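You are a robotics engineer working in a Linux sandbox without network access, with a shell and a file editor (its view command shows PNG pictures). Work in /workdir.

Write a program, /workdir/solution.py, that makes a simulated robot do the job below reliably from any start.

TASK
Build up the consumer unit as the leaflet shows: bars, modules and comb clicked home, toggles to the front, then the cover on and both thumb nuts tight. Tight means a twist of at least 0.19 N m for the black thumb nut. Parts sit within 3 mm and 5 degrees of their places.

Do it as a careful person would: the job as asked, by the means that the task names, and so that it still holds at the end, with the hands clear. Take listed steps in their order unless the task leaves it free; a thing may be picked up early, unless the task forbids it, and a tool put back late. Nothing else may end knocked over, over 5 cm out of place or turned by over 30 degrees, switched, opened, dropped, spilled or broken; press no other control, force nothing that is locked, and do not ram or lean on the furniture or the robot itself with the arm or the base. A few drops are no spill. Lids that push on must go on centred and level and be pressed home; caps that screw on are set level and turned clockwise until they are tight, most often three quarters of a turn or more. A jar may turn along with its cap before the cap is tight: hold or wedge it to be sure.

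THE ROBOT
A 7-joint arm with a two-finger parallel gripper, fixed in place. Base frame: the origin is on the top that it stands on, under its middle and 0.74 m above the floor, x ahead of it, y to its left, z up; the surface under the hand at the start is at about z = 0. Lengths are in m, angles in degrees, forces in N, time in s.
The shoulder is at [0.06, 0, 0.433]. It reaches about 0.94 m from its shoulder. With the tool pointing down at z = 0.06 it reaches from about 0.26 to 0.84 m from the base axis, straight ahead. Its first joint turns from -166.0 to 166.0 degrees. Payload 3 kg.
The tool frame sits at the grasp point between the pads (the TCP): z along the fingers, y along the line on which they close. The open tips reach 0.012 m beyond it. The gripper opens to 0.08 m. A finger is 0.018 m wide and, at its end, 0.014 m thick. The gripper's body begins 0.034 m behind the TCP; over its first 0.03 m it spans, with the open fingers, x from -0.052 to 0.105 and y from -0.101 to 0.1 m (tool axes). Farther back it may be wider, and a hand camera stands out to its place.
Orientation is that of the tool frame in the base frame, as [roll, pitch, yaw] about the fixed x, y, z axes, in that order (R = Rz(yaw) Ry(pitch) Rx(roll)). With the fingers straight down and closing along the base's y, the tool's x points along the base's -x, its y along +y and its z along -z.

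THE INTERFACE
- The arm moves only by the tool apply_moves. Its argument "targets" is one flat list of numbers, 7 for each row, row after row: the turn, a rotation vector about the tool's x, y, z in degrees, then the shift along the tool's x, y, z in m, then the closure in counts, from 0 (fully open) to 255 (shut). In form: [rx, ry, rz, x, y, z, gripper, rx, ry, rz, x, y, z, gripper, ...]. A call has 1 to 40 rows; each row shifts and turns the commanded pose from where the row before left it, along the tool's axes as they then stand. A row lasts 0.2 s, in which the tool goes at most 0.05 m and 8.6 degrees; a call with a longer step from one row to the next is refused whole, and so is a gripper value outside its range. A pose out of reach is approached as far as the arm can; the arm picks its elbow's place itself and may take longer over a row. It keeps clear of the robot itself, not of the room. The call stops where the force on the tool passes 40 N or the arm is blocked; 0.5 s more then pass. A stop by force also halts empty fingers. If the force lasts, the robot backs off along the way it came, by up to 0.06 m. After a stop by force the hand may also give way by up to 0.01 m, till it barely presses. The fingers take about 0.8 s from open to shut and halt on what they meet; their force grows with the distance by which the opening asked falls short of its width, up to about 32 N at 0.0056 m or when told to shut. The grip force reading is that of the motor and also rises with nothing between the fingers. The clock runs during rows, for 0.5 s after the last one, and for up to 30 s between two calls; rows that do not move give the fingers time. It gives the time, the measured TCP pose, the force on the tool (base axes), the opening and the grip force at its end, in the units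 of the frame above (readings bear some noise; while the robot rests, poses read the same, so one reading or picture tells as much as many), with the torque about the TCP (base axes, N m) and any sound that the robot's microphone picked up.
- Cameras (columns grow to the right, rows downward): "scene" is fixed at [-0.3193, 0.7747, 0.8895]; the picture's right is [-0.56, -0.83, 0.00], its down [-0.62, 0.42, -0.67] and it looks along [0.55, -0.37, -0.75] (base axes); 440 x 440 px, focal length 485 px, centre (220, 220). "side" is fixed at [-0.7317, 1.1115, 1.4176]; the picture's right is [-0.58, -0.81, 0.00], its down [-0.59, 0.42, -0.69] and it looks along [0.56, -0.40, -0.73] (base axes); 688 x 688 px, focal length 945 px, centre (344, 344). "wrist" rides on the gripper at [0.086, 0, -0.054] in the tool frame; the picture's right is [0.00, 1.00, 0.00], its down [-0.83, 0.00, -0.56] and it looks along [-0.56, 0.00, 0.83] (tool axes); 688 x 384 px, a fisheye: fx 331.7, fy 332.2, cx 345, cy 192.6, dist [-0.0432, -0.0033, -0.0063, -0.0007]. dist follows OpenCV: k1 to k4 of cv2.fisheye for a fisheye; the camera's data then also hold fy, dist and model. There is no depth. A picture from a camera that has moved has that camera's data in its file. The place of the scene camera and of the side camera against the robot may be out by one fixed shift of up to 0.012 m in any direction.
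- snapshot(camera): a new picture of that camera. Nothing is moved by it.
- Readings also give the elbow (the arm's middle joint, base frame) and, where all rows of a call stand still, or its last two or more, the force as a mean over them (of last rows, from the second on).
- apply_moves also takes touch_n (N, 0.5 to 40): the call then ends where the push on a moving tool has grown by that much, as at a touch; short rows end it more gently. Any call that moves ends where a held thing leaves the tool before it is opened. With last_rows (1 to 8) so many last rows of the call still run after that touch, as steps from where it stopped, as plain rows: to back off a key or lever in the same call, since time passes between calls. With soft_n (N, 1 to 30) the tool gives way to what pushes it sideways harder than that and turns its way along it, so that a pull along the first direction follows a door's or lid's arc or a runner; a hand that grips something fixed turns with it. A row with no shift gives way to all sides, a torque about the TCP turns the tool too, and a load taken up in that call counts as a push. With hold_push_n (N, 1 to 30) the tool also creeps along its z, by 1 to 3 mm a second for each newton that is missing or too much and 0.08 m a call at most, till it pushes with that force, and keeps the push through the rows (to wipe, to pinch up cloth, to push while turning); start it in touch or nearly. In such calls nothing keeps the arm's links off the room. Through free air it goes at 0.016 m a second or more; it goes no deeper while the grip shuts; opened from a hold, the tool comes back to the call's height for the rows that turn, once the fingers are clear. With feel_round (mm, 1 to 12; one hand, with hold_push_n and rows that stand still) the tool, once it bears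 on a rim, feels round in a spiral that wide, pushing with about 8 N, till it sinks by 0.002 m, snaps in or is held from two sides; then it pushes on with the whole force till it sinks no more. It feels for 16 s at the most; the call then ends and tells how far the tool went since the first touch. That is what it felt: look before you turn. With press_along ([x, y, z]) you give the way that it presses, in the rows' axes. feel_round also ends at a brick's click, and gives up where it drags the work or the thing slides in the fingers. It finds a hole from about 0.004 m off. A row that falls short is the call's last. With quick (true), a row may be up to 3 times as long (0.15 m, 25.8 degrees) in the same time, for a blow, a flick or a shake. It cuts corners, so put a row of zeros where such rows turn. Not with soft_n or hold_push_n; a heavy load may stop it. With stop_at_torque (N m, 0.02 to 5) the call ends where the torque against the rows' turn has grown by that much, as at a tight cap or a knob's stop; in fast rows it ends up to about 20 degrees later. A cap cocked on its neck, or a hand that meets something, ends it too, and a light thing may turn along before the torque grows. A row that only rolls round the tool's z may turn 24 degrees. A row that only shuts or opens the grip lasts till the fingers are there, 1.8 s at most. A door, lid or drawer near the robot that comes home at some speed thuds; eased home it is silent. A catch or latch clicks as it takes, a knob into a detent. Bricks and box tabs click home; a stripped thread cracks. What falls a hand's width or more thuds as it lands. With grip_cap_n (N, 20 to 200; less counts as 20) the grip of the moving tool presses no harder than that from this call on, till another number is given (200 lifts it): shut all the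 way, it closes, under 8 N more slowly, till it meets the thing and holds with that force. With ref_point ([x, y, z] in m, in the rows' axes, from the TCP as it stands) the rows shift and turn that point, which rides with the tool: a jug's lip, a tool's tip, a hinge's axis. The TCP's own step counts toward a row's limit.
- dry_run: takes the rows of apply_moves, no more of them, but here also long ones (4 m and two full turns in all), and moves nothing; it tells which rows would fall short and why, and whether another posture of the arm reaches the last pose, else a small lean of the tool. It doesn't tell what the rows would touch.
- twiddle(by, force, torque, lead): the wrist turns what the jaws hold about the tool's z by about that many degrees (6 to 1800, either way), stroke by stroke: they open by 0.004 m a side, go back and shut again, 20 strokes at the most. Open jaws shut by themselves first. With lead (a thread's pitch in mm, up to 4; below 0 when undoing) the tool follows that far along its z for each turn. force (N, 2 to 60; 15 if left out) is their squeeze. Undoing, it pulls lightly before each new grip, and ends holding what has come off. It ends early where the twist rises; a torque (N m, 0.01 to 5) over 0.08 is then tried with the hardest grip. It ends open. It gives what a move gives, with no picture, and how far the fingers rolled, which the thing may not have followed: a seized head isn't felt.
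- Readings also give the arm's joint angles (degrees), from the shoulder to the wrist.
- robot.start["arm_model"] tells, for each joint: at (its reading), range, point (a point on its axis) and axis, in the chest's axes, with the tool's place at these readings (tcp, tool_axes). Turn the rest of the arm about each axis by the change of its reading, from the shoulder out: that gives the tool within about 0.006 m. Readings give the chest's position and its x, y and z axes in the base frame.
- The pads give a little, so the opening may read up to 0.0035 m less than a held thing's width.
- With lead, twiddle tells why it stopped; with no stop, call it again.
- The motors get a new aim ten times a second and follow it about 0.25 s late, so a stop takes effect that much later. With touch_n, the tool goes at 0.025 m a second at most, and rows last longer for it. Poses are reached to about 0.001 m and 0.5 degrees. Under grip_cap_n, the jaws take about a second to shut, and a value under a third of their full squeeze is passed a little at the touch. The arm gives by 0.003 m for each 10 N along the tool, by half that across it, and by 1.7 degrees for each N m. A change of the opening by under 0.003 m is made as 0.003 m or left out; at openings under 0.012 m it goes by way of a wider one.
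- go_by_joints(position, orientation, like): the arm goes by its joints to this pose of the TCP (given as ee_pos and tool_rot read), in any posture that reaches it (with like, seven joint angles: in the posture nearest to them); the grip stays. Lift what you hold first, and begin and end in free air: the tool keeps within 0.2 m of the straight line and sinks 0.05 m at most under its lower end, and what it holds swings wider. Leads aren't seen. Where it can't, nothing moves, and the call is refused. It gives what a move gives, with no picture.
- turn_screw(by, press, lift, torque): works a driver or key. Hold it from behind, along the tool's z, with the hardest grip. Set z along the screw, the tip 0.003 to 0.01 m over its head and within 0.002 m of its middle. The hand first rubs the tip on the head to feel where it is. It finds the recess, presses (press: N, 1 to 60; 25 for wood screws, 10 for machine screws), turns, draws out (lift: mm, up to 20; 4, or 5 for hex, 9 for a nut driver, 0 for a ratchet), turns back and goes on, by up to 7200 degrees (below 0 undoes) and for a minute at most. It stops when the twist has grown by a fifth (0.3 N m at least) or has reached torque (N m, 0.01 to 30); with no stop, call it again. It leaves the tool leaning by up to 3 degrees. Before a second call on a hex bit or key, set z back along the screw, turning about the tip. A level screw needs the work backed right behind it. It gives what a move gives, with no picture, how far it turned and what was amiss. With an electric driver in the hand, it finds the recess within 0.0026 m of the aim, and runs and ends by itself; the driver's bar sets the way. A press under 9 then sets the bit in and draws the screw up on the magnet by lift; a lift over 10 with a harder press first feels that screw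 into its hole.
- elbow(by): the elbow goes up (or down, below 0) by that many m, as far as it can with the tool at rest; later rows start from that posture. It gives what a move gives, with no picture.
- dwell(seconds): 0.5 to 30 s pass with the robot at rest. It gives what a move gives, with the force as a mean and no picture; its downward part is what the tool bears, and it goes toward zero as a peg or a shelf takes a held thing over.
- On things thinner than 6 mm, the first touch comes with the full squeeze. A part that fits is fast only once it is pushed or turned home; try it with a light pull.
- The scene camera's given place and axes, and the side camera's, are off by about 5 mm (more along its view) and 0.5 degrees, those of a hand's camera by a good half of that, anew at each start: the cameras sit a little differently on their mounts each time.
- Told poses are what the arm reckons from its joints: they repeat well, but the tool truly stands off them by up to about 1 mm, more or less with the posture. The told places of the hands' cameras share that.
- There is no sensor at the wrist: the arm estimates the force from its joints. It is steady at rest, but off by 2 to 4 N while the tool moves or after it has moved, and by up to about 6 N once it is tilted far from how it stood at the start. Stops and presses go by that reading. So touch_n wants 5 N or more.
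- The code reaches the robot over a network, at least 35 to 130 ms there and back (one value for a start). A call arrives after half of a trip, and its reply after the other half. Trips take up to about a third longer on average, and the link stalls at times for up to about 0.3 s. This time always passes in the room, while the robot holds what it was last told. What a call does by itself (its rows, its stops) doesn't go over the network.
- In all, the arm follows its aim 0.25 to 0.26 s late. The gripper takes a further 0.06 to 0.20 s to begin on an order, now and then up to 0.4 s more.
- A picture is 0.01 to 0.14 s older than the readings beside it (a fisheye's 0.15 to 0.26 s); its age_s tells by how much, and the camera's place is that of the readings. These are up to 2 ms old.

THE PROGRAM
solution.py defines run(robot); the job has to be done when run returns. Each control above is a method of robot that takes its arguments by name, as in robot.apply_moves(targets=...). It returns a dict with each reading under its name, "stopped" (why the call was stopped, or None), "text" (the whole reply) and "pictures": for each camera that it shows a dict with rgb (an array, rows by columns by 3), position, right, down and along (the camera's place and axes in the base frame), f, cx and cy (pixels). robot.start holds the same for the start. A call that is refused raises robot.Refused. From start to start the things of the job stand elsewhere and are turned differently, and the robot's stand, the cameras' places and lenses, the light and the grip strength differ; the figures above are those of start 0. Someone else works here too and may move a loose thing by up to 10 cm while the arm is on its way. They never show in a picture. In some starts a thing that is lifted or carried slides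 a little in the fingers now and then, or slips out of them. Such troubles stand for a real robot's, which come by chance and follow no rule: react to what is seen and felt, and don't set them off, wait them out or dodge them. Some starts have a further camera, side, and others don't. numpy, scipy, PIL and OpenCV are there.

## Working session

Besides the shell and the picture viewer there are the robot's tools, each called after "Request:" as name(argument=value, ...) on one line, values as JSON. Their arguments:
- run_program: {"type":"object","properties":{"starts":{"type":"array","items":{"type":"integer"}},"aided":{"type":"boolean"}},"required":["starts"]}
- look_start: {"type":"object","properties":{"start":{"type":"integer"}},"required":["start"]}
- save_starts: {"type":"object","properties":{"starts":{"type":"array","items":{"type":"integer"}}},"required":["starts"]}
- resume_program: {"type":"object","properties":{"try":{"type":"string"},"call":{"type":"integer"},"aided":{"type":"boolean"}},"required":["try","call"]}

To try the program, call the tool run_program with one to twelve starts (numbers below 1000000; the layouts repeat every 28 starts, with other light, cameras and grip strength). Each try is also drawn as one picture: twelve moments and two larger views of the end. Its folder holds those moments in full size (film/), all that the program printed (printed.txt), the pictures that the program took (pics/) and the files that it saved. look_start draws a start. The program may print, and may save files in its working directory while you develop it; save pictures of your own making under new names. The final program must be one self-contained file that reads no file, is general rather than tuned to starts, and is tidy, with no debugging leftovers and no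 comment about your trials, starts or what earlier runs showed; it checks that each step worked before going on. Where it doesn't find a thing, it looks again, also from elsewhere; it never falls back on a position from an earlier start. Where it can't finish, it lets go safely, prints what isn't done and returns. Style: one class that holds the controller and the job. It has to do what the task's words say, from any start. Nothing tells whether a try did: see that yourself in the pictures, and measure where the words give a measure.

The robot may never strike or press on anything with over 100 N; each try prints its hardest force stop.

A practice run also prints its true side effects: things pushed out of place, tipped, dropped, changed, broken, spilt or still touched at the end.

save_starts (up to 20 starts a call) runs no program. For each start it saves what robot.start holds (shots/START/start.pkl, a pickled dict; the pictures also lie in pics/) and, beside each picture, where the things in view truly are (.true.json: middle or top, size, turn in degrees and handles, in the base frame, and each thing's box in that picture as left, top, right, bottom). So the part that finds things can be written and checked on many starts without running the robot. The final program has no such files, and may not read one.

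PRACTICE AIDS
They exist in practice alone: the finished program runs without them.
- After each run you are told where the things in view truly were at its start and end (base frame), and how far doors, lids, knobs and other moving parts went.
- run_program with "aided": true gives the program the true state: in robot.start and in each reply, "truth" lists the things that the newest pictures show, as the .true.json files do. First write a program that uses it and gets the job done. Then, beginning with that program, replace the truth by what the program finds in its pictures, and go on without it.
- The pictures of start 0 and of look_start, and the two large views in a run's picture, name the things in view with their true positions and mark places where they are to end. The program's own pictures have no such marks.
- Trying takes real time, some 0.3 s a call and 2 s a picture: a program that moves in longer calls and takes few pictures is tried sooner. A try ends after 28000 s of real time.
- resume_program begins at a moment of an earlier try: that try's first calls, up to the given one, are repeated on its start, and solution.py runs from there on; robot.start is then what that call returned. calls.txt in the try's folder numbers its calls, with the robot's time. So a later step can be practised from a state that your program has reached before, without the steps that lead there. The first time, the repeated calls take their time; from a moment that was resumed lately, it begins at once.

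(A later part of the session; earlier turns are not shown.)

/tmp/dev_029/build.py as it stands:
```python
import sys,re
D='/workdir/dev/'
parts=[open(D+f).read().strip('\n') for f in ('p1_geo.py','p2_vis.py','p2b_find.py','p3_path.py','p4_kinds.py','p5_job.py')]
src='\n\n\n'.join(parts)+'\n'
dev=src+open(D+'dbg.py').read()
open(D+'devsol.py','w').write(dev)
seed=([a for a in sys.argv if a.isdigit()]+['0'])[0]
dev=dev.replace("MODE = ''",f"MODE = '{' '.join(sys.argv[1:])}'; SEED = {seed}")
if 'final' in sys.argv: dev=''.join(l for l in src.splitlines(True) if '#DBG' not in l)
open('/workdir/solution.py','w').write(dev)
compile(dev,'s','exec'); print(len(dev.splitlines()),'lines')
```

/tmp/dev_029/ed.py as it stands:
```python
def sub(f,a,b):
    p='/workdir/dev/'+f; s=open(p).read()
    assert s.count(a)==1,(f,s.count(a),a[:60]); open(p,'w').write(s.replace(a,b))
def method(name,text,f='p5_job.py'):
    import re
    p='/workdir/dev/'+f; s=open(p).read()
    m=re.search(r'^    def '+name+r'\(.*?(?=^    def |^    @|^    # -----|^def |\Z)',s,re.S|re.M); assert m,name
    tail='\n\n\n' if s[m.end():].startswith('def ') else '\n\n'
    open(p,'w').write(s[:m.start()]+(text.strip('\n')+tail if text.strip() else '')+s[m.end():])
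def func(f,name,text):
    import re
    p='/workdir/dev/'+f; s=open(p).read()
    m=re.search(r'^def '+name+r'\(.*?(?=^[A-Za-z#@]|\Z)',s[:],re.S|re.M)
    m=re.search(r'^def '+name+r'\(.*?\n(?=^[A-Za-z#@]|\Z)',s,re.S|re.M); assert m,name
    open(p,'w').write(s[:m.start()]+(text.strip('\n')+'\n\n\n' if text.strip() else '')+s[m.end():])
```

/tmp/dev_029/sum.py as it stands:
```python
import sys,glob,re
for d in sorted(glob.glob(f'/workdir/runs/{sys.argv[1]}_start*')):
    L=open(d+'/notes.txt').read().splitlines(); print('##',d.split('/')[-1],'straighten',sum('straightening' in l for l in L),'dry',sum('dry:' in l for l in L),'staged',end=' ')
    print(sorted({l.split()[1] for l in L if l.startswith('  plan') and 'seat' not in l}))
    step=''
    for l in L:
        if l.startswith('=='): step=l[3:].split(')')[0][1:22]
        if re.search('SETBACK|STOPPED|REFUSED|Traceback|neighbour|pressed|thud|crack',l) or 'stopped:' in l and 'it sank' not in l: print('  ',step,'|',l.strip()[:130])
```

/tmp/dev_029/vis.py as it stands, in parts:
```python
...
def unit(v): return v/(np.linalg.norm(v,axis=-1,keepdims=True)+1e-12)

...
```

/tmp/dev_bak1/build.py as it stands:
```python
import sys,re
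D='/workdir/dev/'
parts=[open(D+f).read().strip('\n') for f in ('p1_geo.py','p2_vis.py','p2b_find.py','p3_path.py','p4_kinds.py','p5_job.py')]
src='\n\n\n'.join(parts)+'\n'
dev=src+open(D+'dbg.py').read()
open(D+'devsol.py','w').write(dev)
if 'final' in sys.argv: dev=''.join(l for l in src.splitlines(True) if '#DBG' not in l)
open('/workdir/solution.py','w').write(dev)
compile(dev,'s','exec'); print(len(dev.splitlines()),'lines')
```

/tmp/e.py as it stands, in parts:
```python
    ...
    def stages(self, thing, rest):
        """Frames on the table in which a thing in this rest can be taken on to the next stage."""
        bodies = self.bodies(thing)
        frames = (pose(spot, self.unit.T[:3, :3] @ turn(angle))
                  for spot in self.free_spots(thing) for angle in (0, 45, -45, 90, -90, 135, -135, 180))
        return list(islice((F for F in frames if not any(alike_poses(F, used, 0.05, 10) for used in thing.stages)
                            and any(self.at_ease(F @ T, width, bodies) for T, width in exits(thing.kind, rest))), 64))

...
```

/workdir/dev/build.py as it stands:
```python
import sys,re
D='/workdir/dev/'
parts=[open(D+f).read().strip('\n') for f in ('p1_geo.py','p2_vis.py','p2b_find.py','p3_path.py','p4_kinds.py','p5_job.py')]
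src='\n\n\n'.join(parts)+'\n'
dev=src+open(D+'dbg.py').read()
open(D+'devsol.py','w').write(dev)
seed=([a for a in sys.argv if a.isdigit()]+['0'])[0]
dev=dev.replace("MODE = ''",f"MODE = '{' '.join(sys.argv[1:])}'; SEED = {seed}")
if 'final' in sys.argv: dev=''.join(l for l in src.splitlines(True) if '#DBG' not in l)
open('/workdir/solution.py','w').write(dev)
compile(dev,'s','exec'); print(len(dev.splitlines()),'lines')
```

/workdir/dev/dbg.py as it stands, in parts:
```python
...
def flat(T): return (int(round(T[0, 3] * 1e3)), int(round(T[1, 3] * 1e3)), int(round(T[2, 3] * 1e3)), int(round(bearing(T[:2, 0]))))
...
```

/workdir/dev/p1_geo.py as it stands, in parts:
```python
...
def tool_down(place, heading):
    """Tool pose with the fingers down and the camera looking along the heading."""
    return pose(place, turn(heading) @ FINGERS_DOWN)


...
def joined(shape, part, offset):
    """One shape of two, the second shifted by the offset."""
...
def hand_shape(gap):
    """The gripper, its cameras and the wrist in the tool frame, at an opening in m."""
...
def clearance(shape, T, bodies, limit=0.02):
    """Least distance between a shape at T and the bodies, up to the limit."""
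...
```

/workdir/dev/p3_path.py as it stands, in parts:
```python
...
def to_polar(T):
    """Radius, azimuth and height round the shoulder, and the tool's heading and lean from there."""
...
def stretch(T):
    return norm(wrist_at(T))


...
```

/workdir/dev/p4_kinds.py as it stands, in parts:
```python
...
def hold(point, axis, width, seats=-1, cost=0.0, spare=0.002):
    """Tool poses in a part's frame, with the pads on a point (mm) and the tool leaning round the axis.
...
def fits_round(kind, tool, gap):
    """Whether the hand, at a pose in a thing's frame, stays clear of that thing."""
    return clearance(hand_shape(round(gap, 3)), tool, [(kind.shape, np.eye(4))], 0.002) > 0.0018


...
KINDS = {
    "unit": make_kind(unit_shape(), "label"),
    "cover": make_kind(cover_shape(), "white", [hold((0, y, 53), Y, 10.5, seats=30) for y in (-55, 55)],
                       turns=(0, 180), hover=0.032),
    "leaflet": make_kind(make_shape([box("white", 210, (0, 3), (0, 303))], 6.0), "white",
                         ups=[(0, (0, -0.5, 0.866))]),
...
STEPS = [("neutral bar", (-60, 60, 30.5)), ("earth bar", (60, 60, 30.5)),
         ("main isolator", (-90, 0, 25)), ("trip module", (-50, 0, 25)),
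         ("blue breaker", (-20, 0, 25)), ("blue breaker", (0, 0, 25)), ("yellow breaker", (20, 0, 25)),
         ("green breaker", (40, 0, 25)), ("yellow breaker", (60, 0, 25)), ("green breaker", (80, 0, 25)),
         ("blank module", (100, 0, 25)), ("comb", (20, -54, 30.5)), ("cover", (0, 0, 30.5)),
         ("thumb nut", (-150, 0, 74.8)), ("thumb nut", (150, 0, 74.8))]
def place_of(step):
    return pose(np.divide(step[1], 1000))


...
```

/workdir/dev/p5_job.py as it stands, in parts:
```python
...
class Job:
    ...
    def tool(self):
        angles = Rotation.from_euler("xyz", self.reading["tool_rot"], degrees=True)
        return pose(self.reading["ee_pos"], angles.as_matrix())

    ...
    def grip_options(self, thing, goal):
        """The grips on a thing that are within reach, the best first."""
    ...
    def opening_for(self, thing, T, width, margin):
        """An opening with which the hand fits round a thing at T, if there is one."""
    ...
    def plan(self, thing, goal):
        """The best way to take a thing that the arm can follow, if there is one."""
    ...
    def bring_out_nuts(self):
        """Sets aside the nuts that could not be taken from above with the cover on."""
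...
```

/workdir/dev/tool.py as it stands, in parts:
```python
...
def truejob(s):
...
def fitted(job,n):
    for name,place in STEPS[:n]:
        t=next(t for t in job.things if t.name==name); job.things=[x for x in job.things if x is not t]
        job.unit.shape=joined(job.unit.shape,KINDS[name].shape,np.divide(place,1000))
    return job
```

```bash
cd /workdir && cat dev/p1_geo.py dev/p2b_find.py
```

```text
"""Builds up the consumer unit: bars, modules, comb, cover and thumb nuts.

Every thing is a model of boxes and cylinders.  The hand camera finds it by colour, and its
edges are then fitted to the picture, on the table as well as in the hand.  Poses are 4 x 4
matrices in the base frame, in m; the tables of sizes are in mm.
"""
from contextlib import suppress
from functools import lru_cache
from itertools import islice, product
from types import SimpleNamespace as Record

import cv2
import numpy as np
from numpy.linalg import inv, norm
from scipy.spatial.transform import Rotation

# ---------------------------------------------------------------- poses

X, Y, UP = np.eye(3)
FINGERS_DOWN = np.diag([-1.0, 1.0, -1.0])


def pose(place=(0, 0, 0), axes=np.eye(3)):
    T = np.eye(4)
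    T[:3, :3], T[:3, 3] = axes, place
    return T


def turn(degrees, axis=UP):
    return Rotation.from_rotvec(np.radians(degrees) * np.asarray(axis, float)).as_matrix()


def rotation_vector(axes):
    return Rotation.from_matrix(axes).as_rotvec(degrees=True)


def apply(T, points):
    return np.asarray(points) @ T[:3, :3].T + T[:3, 3]


def shifted(T, by):
    return pose(T[:3, 3] + by, T[:3, :3])


def spun(T, degrees, centre):
    """A pose turned round the vertical through a point."""
    return pose(centre - turn(degrees) @ centre, turn(degrees)) @ T


def direction(v):
    return v / (norm(v, axis=-1, keepdims=True) + 1e-12)


def upright(v):
    """The least turn that makes a vector point up."""
    return Rotation.align_vectors([UP], [direction(np.array(v, float))])[0].as_matrix()


def bearing(v):
    return np.degrees(np.arctan2(v[1], v[0]))


def difference(A, B):
    """Distance and angle between two poses."""
    return norm(A[:3, 3] - B[:3, 3]), norm(rotation_vector(A[:3, :3].T @ B[:3, :3]))


def tool_down(place, heading):
    """Tool pose with the fingers down and the camera looking along the heading."""
    return pose(place, turn(heading) @ FINGERS_DOWN)


# ---------------------------------------------------------------- models

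PAINTS = dict(wood=(135, 113, 90), board=(62, 42, 27), label=(110, 96, 24), white=(180, 178, 177),
              grey=(145, 146, 149), rail=(160, 156, 140), slate=(88, 92, 101), black=(33, 33, 35),
              hole=(8, 8, 8), red=(140, 34, 32), blue=(29, 64, 138), yellow=(185, 150, 40),
              green=(34, 102, 50), orange=(175, 80, 28), brass=(140, 118, 70))
PAINT = {name: i for i, name in enumerate(PAINTS)}


def box(paint, x, y, z):
    """A solid; each range is a pair of bounds or a half width."""
    return PAINT[paint], False, [(-r, r) if np.isscalar(r) else sorted(r) for r in (x, y, z)]


def cylinder(paint, x, radius, z):
    return PAINT[paint], True, [(x - radius, x + radius), (-radius, radius), z]


def make_shape(solids, step=2.0):
    """The solids as arrays, with points and tangents along all of their edges."""
    paint, is_round, ranges = (np.array(a) for a in zip(*solids))
    lo, hi = ranges[..., 0] / 1000, ranges[..., 1] / 1000
    points, tangents = [], []
    for low, size, rounded in zip(lo, hi - lo, is_round):
        if rounded:
            t = np.linspace(0, 2 * np.pi, max(16, int(size[0] * 3140 / step)), endpoint=False)
            for z in (0, 1):
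                points.append(low + size * np.c_[0.5 + np.cos(t) / 2, 0.5 + np.sin(t) / 2, z + 0 * t])
                tangents.append(np.c_[-np.sin(t), np.cos(t), 0 * t])
            continue
        for axis, u, v in product(range(3), (0, 1), (0, 1)):
            n = int(size[axis] * 1000 / step + 0.4)
            t = (np.arange(n) + 0.5) / max(n, 1)
            points.append(low + size * np.roll(np.c_[t, u + 0 * t, v + 0 * t], axis, 1))
            tangents.append(np.tile(np.eye(3)[axis], (n, 1)))
    corners = np.vstack([np.where(pick, hi, lo) for pick in product((False, True), repeat=3)])
    return Record(lo=lo, hi=hi, paint=paint, round=is_round, bounds=np.array([lo.min(0), hi.max(0)]),
                  points=np.vstack(points), tangents=np.vstack(tangents), corners=corners)


def joined(shape, part, offset):
    """One shape of two, the second shifted by the offset."""
    moved = {name: getattr(part, name) + offset for name in ("lo", "hi", "bounds", "points", "corners")}
    whole = Record(**{name: np.concatenate([array, moved.get(name, getattr(part, name))])
                      for name, array in vars(shape).items()})
    whole.bounds = np.array([whole.lo.min(0), whole.hi.max(0)])
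    return whole


def holder_solids(x, y, length, width):
    """A holder for a bar or the comb: a pedestal with a three-sided wall at each end."""
    a, b = length / 2 + 0.5, width / 2 + 0.5
    solids = [box("grey", (x - a - 3, x + a + 3), (y - b - 3, y + b + 3), (15, 30))]
    for s in (-1, 1):
        solids.append(box("grey", (x + s * a, x + s * (a + 3)), (y - b - 3, y + b + 3), (30, 36)))
        solids += [box("grey", (x + s * (a - 12), x + s * (a + 3)), (y + t * b, y + t * (b + 3)), (30, 36))
                   for t in (-1, 1)]
    return solids


def unit_shape():
    solids = [box("board", 185, 100, (0, 12)), box("label", 55.2, (-97.8, -83.7), (11, 12.2)),
              box("white", 170, 80, (12, 15)), box("rail", 120, 17.3, (15, 30))]
    for s in (-1, 1):
        solids += [box("white", 170, (s * 77, s * 80), (12, 29.8)),
                   box("white", (s * 167, s * 170), 80, (12, 29.8)),
                   cylinder("white", s * 150, 8.8, (15, 71)), cylinder("grey", s * 150, 3, (71, 89))]
        solids += holder_solids(s * 60, 60, 90, 14)
    solids += [box("black", (x - 0.4, x + 0.4), 15, (30, 36)) for x in (-110, -70, *range(-30, 111, 20))]
    return make_shape(solids + holder_solids(20, -54, 140, 12), 3.0)


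def module_shape(paint, half):
    solids = [box("grey", half, (-31, 41), (5, 45.5)), box("grey", half, (-41, -31), (5, 21.2)),
              box("grey", half, (-41, -18.3), (0, 5)), box("grey", half, (18.3, 41), (0, 5)),
              box(paint, half, 22.2, (45.5, 65.3))]
    if paint != "grey":
        solids += [box("grey" if paint == "black" else "black", half - 2.3, (-13.7, -5.6), (65.3, 73)),
                   box("white", half - 1.6, (7.4, 16.6), (65, 65.5))]
    return make_shape(solids, 1.5)


def bar_shape(paint):
    return make_shape([box(paint, 44.8, 6.8, (0, 18)), box("brass", 41, 3.9, (18, 25.7))], 1.5)


def comb_shape():
    teeth = [box("orange", (x - 3.1, x + 3.1), (5.9, 21), (16.6, 18)) for x in range(-60, 61, 20)]
    return make_shape([box("orange", 70, 5.9, (0, 22)), box("orange", 14.8, 5.9, (22, 40))] + teeth, 1.5)


def cover_shape():
    solids = []
    for s in (-1, 1):
        solids += [box("white", 170, (s * 23.8, s * 80), (41.5, 44.2)),
                   box("white", (s * 110.4, s * 170), 80, (41.5, 44.2)),
                   box("white", 170, (s * 77, s * 80), (0, 44.2)),
                   box("white", (s * 167, s * 170), 80, (0, 44.2)),
                   box("slate", 29.6, (s * 49.8, s * 60.3), (44.2, 61.8)),
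                   cylinder("hole", s * 150, 3.8, (44, 44.25))]
    return make_shape(solids)


def nut_shape():
    return make_shape([cylinder("black", 0, 12.7, (4.9, 16)), cylinder("black", 0, 7, (0, 4.9)),
                       cylinder("hole", 0, 4, (-0.05, 16.05))], 1.0)


@lru_cache(maxsize=None)
def hand_shape(gap):
    """The gripper, its cameras and the wrist in the tool frame, at an opening in m."""
    g = gap * 500
    solids = [box("white", 21, 101, (-50, -34)), box("white", 30, 101, (-102, -50)),
              box("black", (-52, -20), 16, (-72, -34)), box("black", (68, 106), 17, (-82, -42)),
              box("black", (30, 75), 7, (-105, -68)), box("white", 48, 48, (-270, -102))]
    for s in (-1, 1):
        solids += [box("black", 9, (s * g, s * (g + 14)), (-7, 12)),
                   box("white", 10, (s * g, s * (g + 20)), (-16, -7)),
                   box("white", 11, (s * g, s * (g + 27)), (-34, -16))]
    return make_shape(solids, 8.0)


STAND = make_shape([box("black", (-200, 146), (-132, 217), (70, 101)), cylinder("grey", 0, 110, (0, 12)),
                    cylinder("grey", 0, 70, (12, 70)), box("white", (-95, 75), 95, (101, 240)),
                    cylinder("white", 60, 75, (101, 430))], 6.0)
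LEAFLET_FOOT = make_shape([box("white", 210, (0, 191), (-2, 1)), box("white", 130, (120, 186), (0, 20))], 6.0)


def pieces(sequence, size):
    return [sequence[i:i + size] for i in range(0, len(sequence), size)]


def cast_on_shape(shape, origin, all_rays):
    """Distance, paint and face of the nearest solid along each ray, in the shape's frame."""
    all_rays = np.where(np.abs(all_rays) < 1e-9, 1e-9, all_rays)
    distance, (paint, face) = np.full(len(all_rays), np.inf), np.zeros((2, len(all_rays)), int)
    t = (shape.bounds[:, None] - origin) / all_rays
    hits = np.flatnonzero(np.maximum(t.min(0).max(1), 0) <= t.max(0).min(1))
    for hit in pieces(hits, 1000):
        rays = all_rays[hit]
        a, b = (shape.lo - origin) / rays[:, None], (shape.hi - origin) / rays[:, None]
        near, far = np.minimum(a, b), np.maximum(a, b)
        for i in np.flatnonzero(shape.round):
            centre = (shape.lo[i, :2] + shape.hi[i, :2]) / 2 - origin[:2]
            radius = (shape.hi[i, 0] - shape.lo[i, 0]) / 2
            A, B = (rays[:, :2] ** 2).sum(1), rays[:, :2] @ centre
            D = B * B - A * (centre @ centre - radius ** 2)
            root = np.sqrt(np.maximum(D, 0))
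            near[:, i, :2] = np.where(D > 0, (B - root) / A, np.inf)[:, None]
            far[:, i, :2] = ((B + root) / A)[:, None]
        t = np.maximum(np.maximum(near[..., 0], near[..., 1]), near[..., 2])
        t[(t > np.minimum(np.minimum(far[..., 0], far[..., 1]), far[..., 2])) | (t < 0)] = np.inf
        first, row = t.argmin(1), np.arange(len(hit))
        distance[hit], paint[hit], face[hit] = t[row, first], shape.paint[first], near[row, first].argmax(1)
    return distance, paint, face


def cast(bodies, origin, rays):
    """The same for the table and a list of (shape, pose), in the base frame."""
    distance = (origin[2] + 1e-4) / np.maximum(-rays[:, 2], 1e-3)
    paint, face = np.full(len(rays), PAINT["wood"]), np.full(len(rays), 2)
    for shape, T in bodies:
        t, p, f = cast_on_shape(shape, (origin - T[:3, 3]) @ T[:3, :3], rays @ T[:3, :3])
        nearer = t < distance
        distance[nearer], paint[nearer], face[nearer] = t[nearer], p[nearer], f[nearer]
    return distance, paint, face


def gap_to_shape(shape, points, limit):
    """Least distance (below 0 inside) from points in a shape's frame to the shape."""
    points = points[((points > shape.bounds[0] - limit) & (points < shape.bounds[1] + limit)).all(1)]
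    if not len(points):
        return limit
    offset = points[:, None] - (shape.lo + shape.hi) / 2
    half = (shape.hi - shape.lo) / 2
    d = np.abs(offset) - half
    d[:, shape.round, 0] = norm(offset[:, shape.round, :2], axis=2) - half[shape.round, 0]
    d[:, shape.round, 1] = -1
    return min(limit, (norm(np.maximum(d, 0), axis=2) + np.minimum(d.max(2), 0)).min())


def clearance(shape, T, bodies, limit=0.02):
    """Least distance between a shape at T and the bodies, up to the limit."""
    least = limit
    for other, U in bodies:
        relative = inv(U) @ T
        corners = apply(relative, shape.corners)
        if ((corners.min(0) < other.bounds[1] + least) & (corners.max(0) > other.bounds[0] - least)).all():
            least = gap_to_shape(other, np.vstack([corners, apply(relative, shape.points)]), least)
            least = min(least, gap_to_shape(shape, apply(inv(relative), other.points[::2]), max(least, 0)))
            if least < min(limit, 0):
                break
    return least


def lowest(shape, T):
    return apply(T, shape.points)[:, 2].min()


def middle(shape, T):
    return apply(T, shape.bounds.mean(0))


# ---------------------------------------------------------------- finding things by colour

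EYES = np.array([turn(137.5 * i) @ turn(np.degrees(np.arccos(1 - i / 110)), Y) @ UP for i in range(220)])
COLOURS = 64 ** 3


def any_of(table, *paints):
    return table[[PAINT[name] for name in paints]].max(0)


def agreement_table():
    """How surely each colour (6 bits a channel) shows each paint.

    Column 0 is for hidden pixels, and the second half for pixels that a known thing accounts for.
    """
    rgb = np.indices((64, 64, 64), np.float32).reshape(3, -1).T * 4 + 2
    total, seen = rgb.sum(1), colour_features(rgb)
    table = np.zeros((len(PAINTS), 2 * COLOURS), np.float32)
    fresh, known = table[:, :COLOURS], table[:, COLOURS:]
    for likelihood, (name, colour) in zip(fresh, PAINTS.items()):
        hue = colour_features(np.outer(total / sum(colour), colour))[:, 1:]
        size, way, off = norm(hue, axis=1), direction(hue + 1e-6), seen[:, 1:] - hue
        along, across = 0.018 + 2.5 / total + 0.2 * size, 0.015 + 2 / total + 0.09 * size
        shade = np.log(total / sum(colour))
        shade /= np.where(shade > 0, *((0.35, 0.9) if name == "wood" else (0.4, 0.65)))
        errors = (off * way).sum(1) / along, off * way[:, ::-1] @ [1, -1] / across, shade
        likelihood[:] = np.exp(-sum(error ** 2 for error in errors) / 2) / (along * across)
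    wood = fresh[PAINT["wood"]].copy()
    like_wood = any_of(fresh, "grey", "black", "yellow", "orange")
    for i, name in enumerate(PAINTS):
        fresh[i] /= fresh[i] + (like_wood if name == "wood" else wood) + 8
    fresh[PAINT["brass"]] = np.maximum(0.9 * any_of(fresh, "brass", "yellow", "label"),
                                       0.4 * any_of(fresh, "wood", "board", "grey", "black"))
    fresh[:, 0] = 0
    known[:] = 0.3 * fresh
    known[PAINT["wood"]] = 1
    return table


AGREEMENT = agreement_table()
VIVID = any_of(AGREEMENT, "red", "blue", "yellow", "green", "orange") > 0.6


def table_colour(pictures):
    """The commonest hue in the middle of the pictures, at its usual brightness."""
    rgb = np.vstack([p["rgb"][:260:4, 90:-90:4].reshape(-1, 3) for p in pictures]) + 1.0
    rgb = rgb[(rgb[:, 0] > 1.08 * rgb[:, 2]) & (rgb.sum(1) > 120)]
    hue = colour_features(rgb)[:, 1:]
    mode = np.median(hue, 0)
    for _ in range(8):
        near = norm(hue - mode, axis=1) < 0.05
        mode = hue[near].mean(0)
    return np.median(rgb[near], 0)


def make_view(picture, wood, mount, hand):
    """A picture, balanced so that the table has its known colour, with its camera."""
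    image = cv2.GaussianBlur(picture["rgb"].astype(np.float32), (0, 0), 0.6) * np.float32(PAINTS["wood"] / wood)
    rgb = image[::4, ::4].reshape(-1, 3)
    on_table = norm((colour_features(rgb) - PAINT_FEATURES[PAINT["wood"]])[:, 1:], axis=1) < 0.04
    if on_table.mean() > 0.03:
        image *= np.clip(sum(PAINTS["wood"]) / np.percentile(rgb[on_table].sum(1), 60), 0.6, 1.6)
    left, _, right = np.linalg.svd(np.array([picture["right"], picture["down"], picture["along"]]).T)
    told = pose(picture["position"], left @ right)
    view = Record(image=image, told=told, T=told @ mount, hand=hand, masks={},
                  focal=np.array([picture["f"], picture["fy"]]), centre=np.array([picture["cx"], picture["cy"]]),
                  lens=np.r_[picture["dist"][::-1], 1])
    height, width = image.shape[:2]
    grid = np.stack(np.meshgrid(np.arange(0.5, width, 2), np.arange(0.5, height, 2)), -1)
    view.rays = (rays_through(view, grid) @ view.T[:3, :3]).reshape(-1, 3)
    view.outside = ~in_picture(view, grid, 1)
    view.colours = np.maximum(np.minimum(image, 255).astype(int) // 4 @ [4096, 64, 1], 1).astype(np.int32)
    return view


def covered(view, bodies):
    """The pixels that these bodies account for."""
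    mask, colours = np.zeros(view.outside.shape, np.uint8), view.colours[::2, ::2].ravel()
    for shape, T in bodies:
        key = id(shape), T.tobytes()
        if key not in view.masks:
            camera = inv(T) @ view.T
            offset, radius = shape.bounds.mean(0) - camera[:3, 3], norm(np.ptp(shape.bounds, axis=0)) / 2
            least = np.sqrt(offset @ offset - radius ** 2) if norm(offset) > radius else -np.inf
            i = np.flatnonzero(view.rays @ (offset @ camera[:3, :3]) > least)
            distance, paint, _ = cast_on_shape(shape, camera[:3, 3], view.rays[i] @ camera[:3, :3].T)
            view.masks[key] = i[(distance < np.inf) & (~VIVID[colours[i]] | (AGREEMENT[paint, colours[i]] > 0.3))]
        mask.flat[view.masks[key]] = 1
    mask = cv2.resize(mask | view.outside, view.colours.shape[::-1], interpolation=cv2.INTER_NEAREST)
    return cv2.dilate(mask, np.ones((3, 3))) > 0


def hide(view, bodies, behind=False):
    """Blanks the hand and these bodies for a search, or marks them as what lies behind the sought thing."""
    view.open = np.where(covered(view, bodies), (view.colours + COLOURS) * behind, view.colours)
    view.open[covered(view, view.hand)] = 0


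def open_colours(view, points):
    u, v = np.moveaxis(project(view, points) + 0.5, -1, 0).astype(int)
    return view.open[np.clip(v, 0, len(view.open) - 1), np.clip(u, 0, view.open.shape[1] - 1)]


def paint_share(views, paint, points):
    """How much of the paint the views show at these points."""
    hits, seen = 0.0, 1.0
    for view in views:
        colour, weight = open_colours(view, points), 1 / ((points - view.T[:3, 3]) ** 2).sum(-1)
        hits, seen = hits + weight * AGREEMENT[paint, colour], seen + weight * (colour > 0)
    return hits / seen


def resting_pose(shape, up):
    """The shape on the table with this direction of its own upward, its middle over the origin."""
    axes = upright(up)
    points = shape.points @ axes.T
    return pose(-np.r_[(points.min(0) + points.max(0))[:2] / 2, points[:, 2].min()], axes)


def make_looks(shape, count=120):
    """For each direction of view: points on a shape and beside it, with their paints."""
    margin, centre = 0.006 + 0.05 * np.ptp(shape.bounds, axis=0).max(), shape.bounds.mean(0)
    aims = np.random.default_rng(0).uniform(shape.bounds[0] - margin, shape.bounds[1] + margin, (900, 3))
    points, paints = [], []
    for eye in centre + 0.45 * EYES:
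        rays = direction(aims - eye)
        distance, paint, _ = cast_on_shape(shape, eye, rays)
        points.append(eye + rays * np.where(distance < np.inf, distance, norm(aims - eye, axis=1))[:, None])
        paints.append(np.where(distance < np.inf, paint, PAINT["wood"]))
    area = np.bincount(np.ravel(paints[:90]), minlength=len(PAINTS)) / np.size(paints[:90])
    share = np.sqrt(area) * (area > 0.003)
    share /= share.sum()
    quota = np.round(count * share).astype(int)
    chosen = np.array([np.concatenate([np.resize(np.flatnonzero(paint == p), n) for p, n in enumerate(quota)])
                       for paint in paints])
    paint = np.repeat(np.arange(len(PAINTS)), quota)
    return Record(points=np.take_along_axis(np.array(points), chosen[..., None], 1), paint=paint, centre=centre,
                  shows=np.take_along_axis(np.array(paints), chosen, 1) == paint, share=share[quota > 0],
                  groups=(paint[:, None] == np.flatnonzero(quota)) / quota[quota > 0])


def colour_scores(looks, axes, places, views, stride=1):
    """How well a shape explains the open pixels in each of these poses (0 to 1)."""
    hits, seen = np.zeros((2, len(places), len(looks.share)))
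    centres = places + axes @ looks.centre
    for view in views:
        i = np.flatnonzero(in_picture(view, project(view, centres), -30))
        toward = np.einsum("nj,njk->nk", view.T[:3, 3] - centres[i], axes[i])
        side = (toward @ EYES.T).argmax(1)
        colour = open_colours(view, looks.points[side, ::stride] @ axes[i].swapaxes(1, 2) + places[i, None])
        weight = stride * looks.shows[side, ::stride] / (toward ** 2).sum(1)[:, None]
        hits[i] += weight * AGREEMENT[looks.paint[::stride], colour] @ looks.groups[::stride]
        seen[i] += weight * (colour > 0) @ looks.groups[::stride]
    return np.exp(np.log((hits + 0.2) / (seen + 1) + 0.03) @ looks.share)


def climb(looks, T, views, step, level):
    """The best score and pose near a given one; a level shape only slides and turns on the table."""
    moves = np.array(list(product((0, -1, 1), repeat=6)))
    moves = moves[~moves[:, 2:5].any(1) if level else np.count_nonzero(moves, 1) <= 3]
    scale = 1.0
    for _ in range(14):
        axes = turn(scale * (6 if level else 10), moves[:, 3:]) @ T[:3, :3]
        places = apply(T, looks.centre) + scale * step * moves[:, :3] - axes @ looks.centre
        scores = colour_scores(looks, axes, places, views)
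        best = scores.argmax()
        T, scale = pose(places[best], axes[best]), scale if best else scale / 2
        if scale < 0.25:
            break
    return scores[best], T


def likely_poses(looks, key, views, region, rest):
    """The best few (score, pose) of a shape in a region, seeded where its key paint shows.

    With a resting pose the shape stands on the table; without one it may lie anyhow and on other things.
    """
    level = rest is not None
    sides = EYES @ rest[2, :3] > 0.8 if level else slice(None)
    keyed = looks.points[sides][looks.shows[sides] & (looks.paint == key)]
    if not len(keyed):
        return []
    spread = apply(rest, keyed)[:, :2].std(0) if level else np.sort(keyed.std(0))[1:]
    step, centre = np.clip(0.7 * spread.min(), 0.005, 0.02), keyed.mean(0)
    heights = [apply(rest, centre)[2]] if level else np.arange(0.01, 0.13, 0.01)
    cells = np.stack(np.meshgrid(*(np.arange(lo, hi, step) for lo, hi in np.transpose(region)), heights), -1)
    shown = paint_share(views, key, cells)
    inner, outer = (cv2.GaussianBlur(shown, (0, 0), k * norm(spread) / step) for k in (0.5, 1.5))
    cells = cells.reshape(-1, 3)[np.argsort((outer - inner).ravel())[:250]]
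    if level:
        axes = np.repeat(turn(12, np.outer(range(30), UP)) @ rest[:3, :3], len(cells), 0)
        cells = np.tile(cells, (30, 1))
    else:
        axes = Rotation.random(20000, 0).as_matrix()
        cells = cells[(len(cells) * np.linspace(0, 0.99, len(axes)) ** 2).astype(int)]
    places, found = cells - axes @ centre, []
    scores = colour_scores(looks, axes, places, views, 2)
    for _ in range(3 if level else 12):
        best = scores.argmax()
        found.append(climb(looks, pose(places[best], axes[best]), views, 0.7 * step, level))
        scores[(norm(cells - cells[best], axis=1) < 3 * step) & ((axes * axes[best]).sum((1, 2)) > 2.6)] = 0
    return sorted(found, key=lambda f: -f[0])


def colour_match(shape, T, views, others):
    """How well the visible pixels of a shape show its paints, and how much of it is visible."""
    aims = apply(T, np.random.default_rng(0).uniform(*shape.bounds, (1500, 3)))
    hits, seen, visible = np.zeros(len(PAINTS)), np.zeros(len(PAINTS)), 0.0
    for view in views:
        eye, pixels = view.T[:3, 3], project(view, aims)
        rays = direction(aims - eye)
        distance, paint, _ = cast([(shape, T)], eye, rays)
        own = paint != PAINT["wood"]
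        shows = own & in_picture(view, pixels) & (cast(others + view.hand, eye, rays)[0] > distance - 0.001)
        u, v = (pixels[shows] + 0.5).astype(int).T
        weight = 1 / distance[shows] ** 2
        hits += np.bincount(paint[shows], weight * AGREEMENT[paint[shows], view.colours[v, u]], len(PAINTS))
        seen += np.bincount(paint[shows], weight, len(PAINTS))
        visible = max(visible, shows.sum() / max(own.sum(), 1))
    if not visible:
        return 0.0, 0.0
    return np.exp(np.average(np.log(hits / (seen + 1e-9) + 0.03), weights=np.sqrt(seen))), visible


def settle(shape, T, views, others, spread, frame=None):
    """Fits the edges, searching as widely as the spread asks.  Gives the pose and its quality."""
    centre = middle(shape, T)
    worth = [in_picture(v, project(v, apply(T, shape.points[::7]))).mean() / norm(v.T[:3, 3] - centre) for v in views]
    views = [views[i] for i in np.argsort(worth)[::-1][:4] if worth[i] > 0.3 * max(worth)]
    if not views:
        return T, 0.0
    widest = np.clip(max(spread[:3]) / 1000 * views[0].focal[0] / norm(views[0].T[:3, 3] - centre), 2, 9)
    T, support = fit_edges(shape, T, views, others, spread, np.geomspace(widest, 1, 5), frame)
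    return T, np.sqrt(support * colour_match(shape, T, views, others)[0])
```

```bash
cd /workdir && python3 dev/build.py && cat > dev/cover.py <<'E'
# offline: plan coverage of the normal steps
exec(open('/workdir/dev/tool.py').read())
note=lambda *a:None
for s in eval(sys.argv[1]):
    job=truejob(s); out=[]; t0=time.time(); worst=0
    def aside(th,p=None):
        p=p or job.plan(th,None)
        th.T,th.rest=p.stage.frame@p.stage.rest.T,p.stage.rest; th.stages.append(p.stage.frame); out.append(f'{th.name}>{flat(th.T)[:2]}')
    job.set_aside=aside
    for k,(name,place) in enumerate(STEPS):
        goal=place_of(STEPS[k])
        th=min((t for t in job.things if t.name==name),key=lambda t: abs(stretch(tool_down(t.T[:3, 3], 0)) - 0.5) if t.known else np.inf)
        if not th.known: out.append('unknown '+name)
        else:
            if name=='cover': job.bring_out_nuts()
            for n in range(5):
                t1=time.time(); p=job.plan(th,goal); worst=max(worst,time.time()-t1)
                if p is None: out.append('BLOCKED '+name); break
                if p.stage is None:
                    if p.cost>3: out.append(f'{name} c{p.cost:.1f}')
                    break
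                aside(th,p)
        job.things=[x for x in job.things if x is not th]
        job.unit.shape=joined(job.unit.shape,KINDS[name].shape,np.divide(place,1000))
    print(s,f'{time.time()-t0:.0f}s/{worst:.0f}',out,flush=True)
E
(python3 dev/cover.py "range(0,14)" > /tmp/c1.txt 2>&1 &  python3 dev/cover.py "range(14,28)" > /tmp/c2.txt 2>&1; wait); cat /tmp/c1.txt /tmp/c2.txt
```

```text
1768 lines
0 8s/1 ['blank module>(130, 520)', 'comb>(82, 361)', 'thumb nut>(370, -240)', 'BLOCKED cover']
1 8s/1 ['blank module>(610, 240)', 'comb>(364, 245)', 'thumb nut>(50, -400)', 'BLOCKED cover']
2 9s/1 ['earth bar>(330, 200)', 'blank module>(530, 280)', 'comb>(365, 206)', 'thumb nut>(370, 200)', 'cover>(250, -480)', 'cover>(250, -480)', 'cover>(250, -480)', 'cover>(250, -480)', 'cover>(250, -480)']
3 9s/1 ['green breaker>(610, 240)', 'blank module>(610, 240)', 'comb>(324, 245)', 'thumb nut>(-30, -360)', 'BLOCKED cover']
4 10s/1 ['comb>(82, 360)', 'thumb nut>(170, 360)', 'thumb nut>(330, -240)', 'BLOCKED cover']
5 8s/1 ['neutral bar>(90, 480)', 'blank module>(130, 520)', 'comb>(82, 360)', 'thumb nut>(370, -240)', 'BLOCKED cover']
6 6s/1 ['blank module>(130, 520)', 'comb>(84, 355)', 'cover>(410, -160)', 'cover>(410, -160)', 'cover>(410, -160)', 'cover>(410, -160)', 'cover>(410, -160)']
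7 9s/1 ['green breaker>(130, 520)', 'comb>(82, 361)', 'thumb nut>(370, -240)', 'BLOCKED cover']
8 9s/1 ['comb>(364, 245)', 'thumb nut>(330, -240)', 'cover>(130, -360)', 'cover>(130, -360)', 'cover>(130, -360)', 'cover>(130, -360)', 'cover>(130, -360)']
9 9s/1 ['earth bar>(370, 200)', 'blank module>(490, 320)', 'comb>(365, 245)', 'thumb nut>(-30, -360)', 'cover>(210, -440)', 'cover>(210, -440)', 'cover>(210, -440)', 'cover>(210, -440)', 'cover>(210, -440)']
10 12s/1 ['blank module>(490, 400)', 'comb>(325, 285)', 'thumb nut>(330, 240)', 'thumb nut>(410, 320)', 'cover>(250, -400)', 'cover>(250, -400)', 'cover>(250, -400)', 'cover>(250, -400)', 'cover>(250, -400)']
11 14s/3 ['comb>(365, 205)', 'thumb nut>(50, -400)', 'BLOCKED cover', 'thumb nut c9.0']
12 9s/1 ['comb>(365, 205)', 'thumb nut>(410, 160)', 'cover>(130, -360)', 'cover>(130, -360)', 'cover>(130, -360)', 'cover>(130, -360)', 'cover>(130, -360)']
13 10s/1 ['comb>(82, 360)', 'thumb nut>(130, 360)', 'thumb nut>(610, 0)', 'cover>(370, -120)', 'cover>(410, -160)', 'cover>(410, -160)', 'cover>(410, -160)', 'cover>(410, -160)']
14 9s/1 ['comb>(365, 245)', 'thumb nut>(-30, -360)', 'cover>(250, -480)', 'cover>(250, -480)', 'cover>(250, -480)', 'cover>(250, -480)', 'cover>(250, -480)']
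15 11s/1 ['yellow breaker>(530, 280)', 'comb>(365, 245)', 'thumb nut>(-30, -360)', 'thumb nut>(90, -480)', 'BLOCKED cover']
16 11s/1 ['neutral bar>(90, 440)', 'blank module>(90, 520)', 'comb>(82, 359)', 'thumb nut>(130, 360)', 'cover>(450, -160)', 'cover>(450, -160)', 'cover>(450, -160)', 'cover>(450, -160)', 'cover>(450, -160)']
17 9s/1 ['blank module>(570, -200)', 'comb>(411, -112)', 'thumb nut>(410, -160)', 'cover>(-150, -480)', 'cover>(-150, -480)', 'cover>(-150, -480)', 'cover>(-150, -520)', 'cover>(-150, -520)']
18 9s/1 ['earth bar>(130, 400)', 'blank module>(130, 520)', 'thumb nut>(130, 360)', 'cover>(530, -160)', 'cover>(530, -160)', 'cover>(530, -160)', 'cover>(530, -160)', 'cover>(530, -160)']
19 14s/1 ['green breaker>(90, 520)', 'blank module>(90, 520)', 'comb>(82, 360)', 'thumb nut>(130, 360)', 'cover>(410, -160)', 'cover>(410, -160)', 'cover>(410, -160)', 'cover>(410, -160)', 'cover>(410, -160)']
20 11s/1 ['earth bar>(90, 400)', 'blank module>(130, 520)', 'comb>(84, 355)', 'thumb nut>(330, -280)', 'thumb nut>(530, -240)', 'BLOCKED cover']
21 8s/1 ['yellow breaker>(530, 280)', 'comb>(365, 206)', 'thumb nut>(10, -360)', 'cover>(250, -440)', 'cover>(250, -440)', 'cover>(250, -440)', 'cover>(250, -440)', 'cover>(250, -440)']
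22 12s/1 ['comb>(365, 206)', 'thumb nut>(50, -400)', 'thumb nut>(370, -440)', 'BLOCKED cover']
23 8s/1 ['comb>(364, 245)', 'thumb nut>(50, -400)', 'BLOCKED cover']
24 11s/1 ['comb>(364, 205)', 'thumb nut>(370, 200)', 'thumb nut>(410, -440)', 'cover>(170, -360)', 'cover>(170, -360)', 'cover>(170, -360)', 'cover>(170, -360)', 'cover>(170, -360)']
25 9s/1 ['blank module>(530, 280)', 'comb>(365, 206)', 'thumb nut>(10, -360)', 'cover>(250, -480)', 'cover>(250, -480)', 'cover>(250, -480)', 'cover>(250, -480)', 'cover>(250, -480)']
26 7s/1 ['blank module>(90, 520)', 'comb>(82, 360)', 'cover>(530, -160)', 'cover>(530, -160)', 'cover>(530, -160)', 'cover>(530, -160)', 'cover>(530, -160)']
27 8s/1 ['blank module>(130, 520)', 'comb>(82, 360)', 'thumb nut>(170, 360)', 'BLOCKED cover']
```

```bash
cd /workdir && cat > /tmp/a.py <<'E'
exec(open('/workdir/dev/tool.py').read())
job=fitted(truejob(2),12); th=job.cover; goal=place_of(STEPS[12])
print(flat(th.T), flat(job.unit.T), [ (t.name,flat(t.T)) for t in job.things])
o=job.grip_options(th,goal)
for x in o[:10]: print(round(x.cost,2), to_polar(x.T), x.seat is not None, job.opening_for(th,x.T,x.width,0.003), fits_round(th.kind,inv(th.T)@x.T,x.width+.016))
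print([ (x.cost) for x in o if x.seat is not None][:5])
for g in th.kind.grips:
    if g.seats and abs(g.T[2,2])>.999: print(clearance(hand_shape(.026),g.T,[(th.shape,np.eye(4))],.005))
E
python3 /tmp/a.py; grep -n "cover\"" /tmp/dev_029/p4_kinds.py; grep -n "def hold" -A14 /tmp/dev_029/p4_kinds.py;  grep -n "def opening_for" -A14 /tmp/dev_029/p5_job.py
```

```text
(157, -266, 0, -42) (452, -44, 0, -142) [('unit', (452, -44, 0, -142)), ('cover', (157, -266, 0, -42)), ('leaflet', (551, -170, 0, -142)), ('thumb nut', (178, -74, 0, -133)), ('thumb nut', (299, -237, 0, -131))]
-0.2 [  0.31 -78.85   0.06  36.85  -3.     4.  ] True None False
-0.09 [  0.31 -78.81   0.06  36.81  -5.99   8.01] True None False
0.04 [  0.31 -78.76   0.06  36.76  -8.98  12.02] True None False
0.04 [  0.31 -78.9    0.06  36.9    0.     0.  ] True None False
0.16 [  0.31 -78.71   0.06  36.71 -11.96  16.03] True None False
0.21 [  0.26 -59.16   0.06  17.16  -5.9   19.11] True None False
0.29 [  0.31 -78.67   0.06  36.67 -14.93  20.05] True None False
0.33 [  0.26 -59.14   0.06  17.14  -7.37  23.89] True None False
0.41 [  0.31 -78.63   0.06  36.63 -17.9   24.08] True None False
0.45 [  0.31 -78.95   0.06  36.95   3.01  -4.  ] True None False
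[np.float64(-0.20455356530823393), np.float64(-0.08951545478591816), np.float64(0.035601021186423276), np.float64(0.03714198318239481), np.float64(0.1607145590604222)]
0.0017999999999999926
0.0017999999999999926
0.0017999999999999926
0.0017999999999999926
48:    "cover": make_kind(cover_shape(), "white", [hold((0, y, 53), Y, 10.5, seats=30) for y in (-55, 55)],
76:         ("blank module", (100, 0, 25)), ("comb", (20, -54, 30.5)), ("cover", (0, 0, 30.5)),
3:def hold(point, axis, width, seats=-1, cost=0.0):
4-    """Tool poses in a part's frame, with the pads on a point (mm) and the tool leaning round the axis.
5-
6-    Up to a lean of seats degrees, the part can be fitted with that grip."""
7-    grips = []
8-    for side, lean in product((1, -1), range(-180, 180, 5)):
9-        y, z = side * axis, turn(lean, axis) @ (Y if axis[2] else -UP)
10-        grips.append(Record(T=pose(np.divide(point, 1000) - 0.005 * z, np.c_[np.cross(y, z), y, z]),
11-                            width=width / 1000, seats=abs(lean) <= seats, cost=cost))
12-    return grips
13-
14-
15-def make_kind(shape, key, holds=(), ups=((0, UP),), turns=(0,), heading=180, hover=0.012, play=0.0005):
16-    """A kind of thing.
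17-
389:    def opening_for(self, thing, T, width, margin):
390-        """An opening with which the hand fits round a thing at T, if there is one."""
391-        stand, *others = self.bodies(thing)
392-        for gap in (width + 0.016, width + 0.005 + margin):
393-            hand = self.load(gap)
394-            if (room(hand, T, others, margin, False) >= margin and room(hand, T, [(thing.shape, thing.T)]) > 0.0005
395-                    and room(hand, shifted(T, 0.012 * X), [stand]) > 0):
396-                return gap
397-        return None
398-
399-    def plans(self, thing, goal):
400-        """Ways to take a thing: so that it can be fitted at the goal, or else put down in a better place."""
401-        options, spots = self.grip_options(thing, goal), None
402-        for margin, (cost, T, width, seat) in product((0.003, 0.0005), options):
403-            gap, in_hand, stage, rest = self.opening_for(thing, T, width, margin), inv(T) @ thing.T, None, None
```

```bash
cd /workdir && cat > /tmp/e.py <<'E'
exec(open('/workdir/dev/ed.py').read())
sub('p4_kinds.py','hold((0, y, 53), Y, 10.5, seats=30)','hold((0, y, 54), Y, 10.5, seats=30)')
E
python3 /tmp/e.py; python3 dev/build.py; (python3 dev/cover.py "range(0,14)" > /tmp/c1.txt 2>&1 &  python3 dev/cover.py "range(14,28)" > /tmp/c2.txt 2>&1; wait); cat /tmp/c1.txt /tmp/c2.txt; python3 dev/sum.py 027 2>/dev/null | grep '##'
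```

```text
1768 lines
0 9s/1 ['blank module>(130, 520)', 'comb>(82, 361)', 'thumb nut>(370, -240)']
1 8s/1 ['blank module>(610, 240)', 'comb>(364, 245)', 'thumb nut>(50, -400)']
2 9s/1 ['earth bar>(330, 200)', 'blank module>(530, 280)', 'comb>(365, 206)', 'thumb nut>(370, 200)']
3 8s/1 ['green breaker>(610, 240)', 'blank module>(610, 240)', 'comb>(324, 245)', 'thumb nut>(-30, -360)']
4 10s/1 ['comb>(82, 360)', 'thumb nut>(170, 360)', 'thumb nut>(330, -240)']
5 8s/1 ['neutral bar>(90, 480)', 'blank module>(130, 520)', 'comb>(82, 360)', 'thumb nut>(370, -240)']
6 6s/1 ['blank module>(130, 520)', 'comb>(84, 355)']
7 8s/1 ['green breaker>(130, 520)', 'comb>(82, 361)', 'thumb nut>(370, -240)']
8 9s/1 ['comb>(364, 245)', 'thumb nut>(330, -240)']
9 9s/1 ['earth bar>(370, 200)', 'blank module>(490, 320)', 'comb>(365, 245)', 'thumb nut>(-30, -360)']
10 11s/1 ['blank module>(490, 400)', 'comb>(325, 285)', 'thumb nut>(330, 240)', 'thumb nut>(410, 320)']
11 14s/3 ['comb>(365, 205)', 'thumb nut>(50, -400)', 'thumb nut c9.0']
12 8s/1 ['comb>(365, 205)', 'thumb nut>(410, 160)']
13 10s/1 ['comb>(82, 360)', 'thumb nut>(130, 360)', 'thumb nut>(610, 0)']
14 9s/1 ['comb>(365, 245)', 'thumb nut>(-30, -360)']
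15 11s/1 ['yellow breaker>(530, 280)', 'comb>(365, 245)', 'thumb nut>(-30, -360)', 'thumb nut>(90, -480)']
16 11s/1 ['neutral bar>(90, 440)', 'blank module>(90, 520)', 'comb>(82, 359)', 'thumb nut>(130, 360)']
17 8s/1 ['blank module>(570, -200)', 'comb>(411, -112)', 'thumb nut>(410, -160)']
18 9s/1 ['earth bar>(130, 400)', 'blank module>(130, 520)', 'thumb nut>(130, 360)']
19 13s/1 ['green breaker>(90, 520)', 'blank module>(90, 520)', 'comb>(82, 360)', 'thumb nut>(130, 360)']
20 12s/1 ['earth bar>(90, 400)', 'blank module>(130, 520)', 'comb>(84, 355)', 'thumb nut>(330, -280)', 'thumb nut>(530, -240)']
21 8s/1 ['yellow breaker>(530, 280)', 'comb>(365, 206)', 'thumb nut>(10, -360)']
22 12s/1 ['comb>(365, 206)', 'thumb nut>(50, -400)', 'thumb nut>(370, -440)']
23 8s/1 ['comb>(364, 245)', 'thumb nut>(50, -400)']
24 10s/1 ['comb>(364, 205)', 'thumb nut>(370, 200)', 'thumb nut>(410, -440)']
25 8s/1 ['blank module>(530, 280)', 'comb>(365, 206)', 'thumb nut>(10, -360)']
26 6s/1 ['blank module>(90, 520)', 'comb>(82, 360)']
27 8s/1 ['blank module>(130, 520)', 'comb>(82, 360)', 'thumb nut>(170, 360)']
## 027_start28 straighten 0 dry 0 staged ['blank', 'comb', 'thumb']
## 027_start29 straighten 0 dry 0 staged ['blank', 'comb', 'earth', 'thumb']
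## 027_start34 straighten 0 dry 0 staged ['blank', 'comb', 'green']
```

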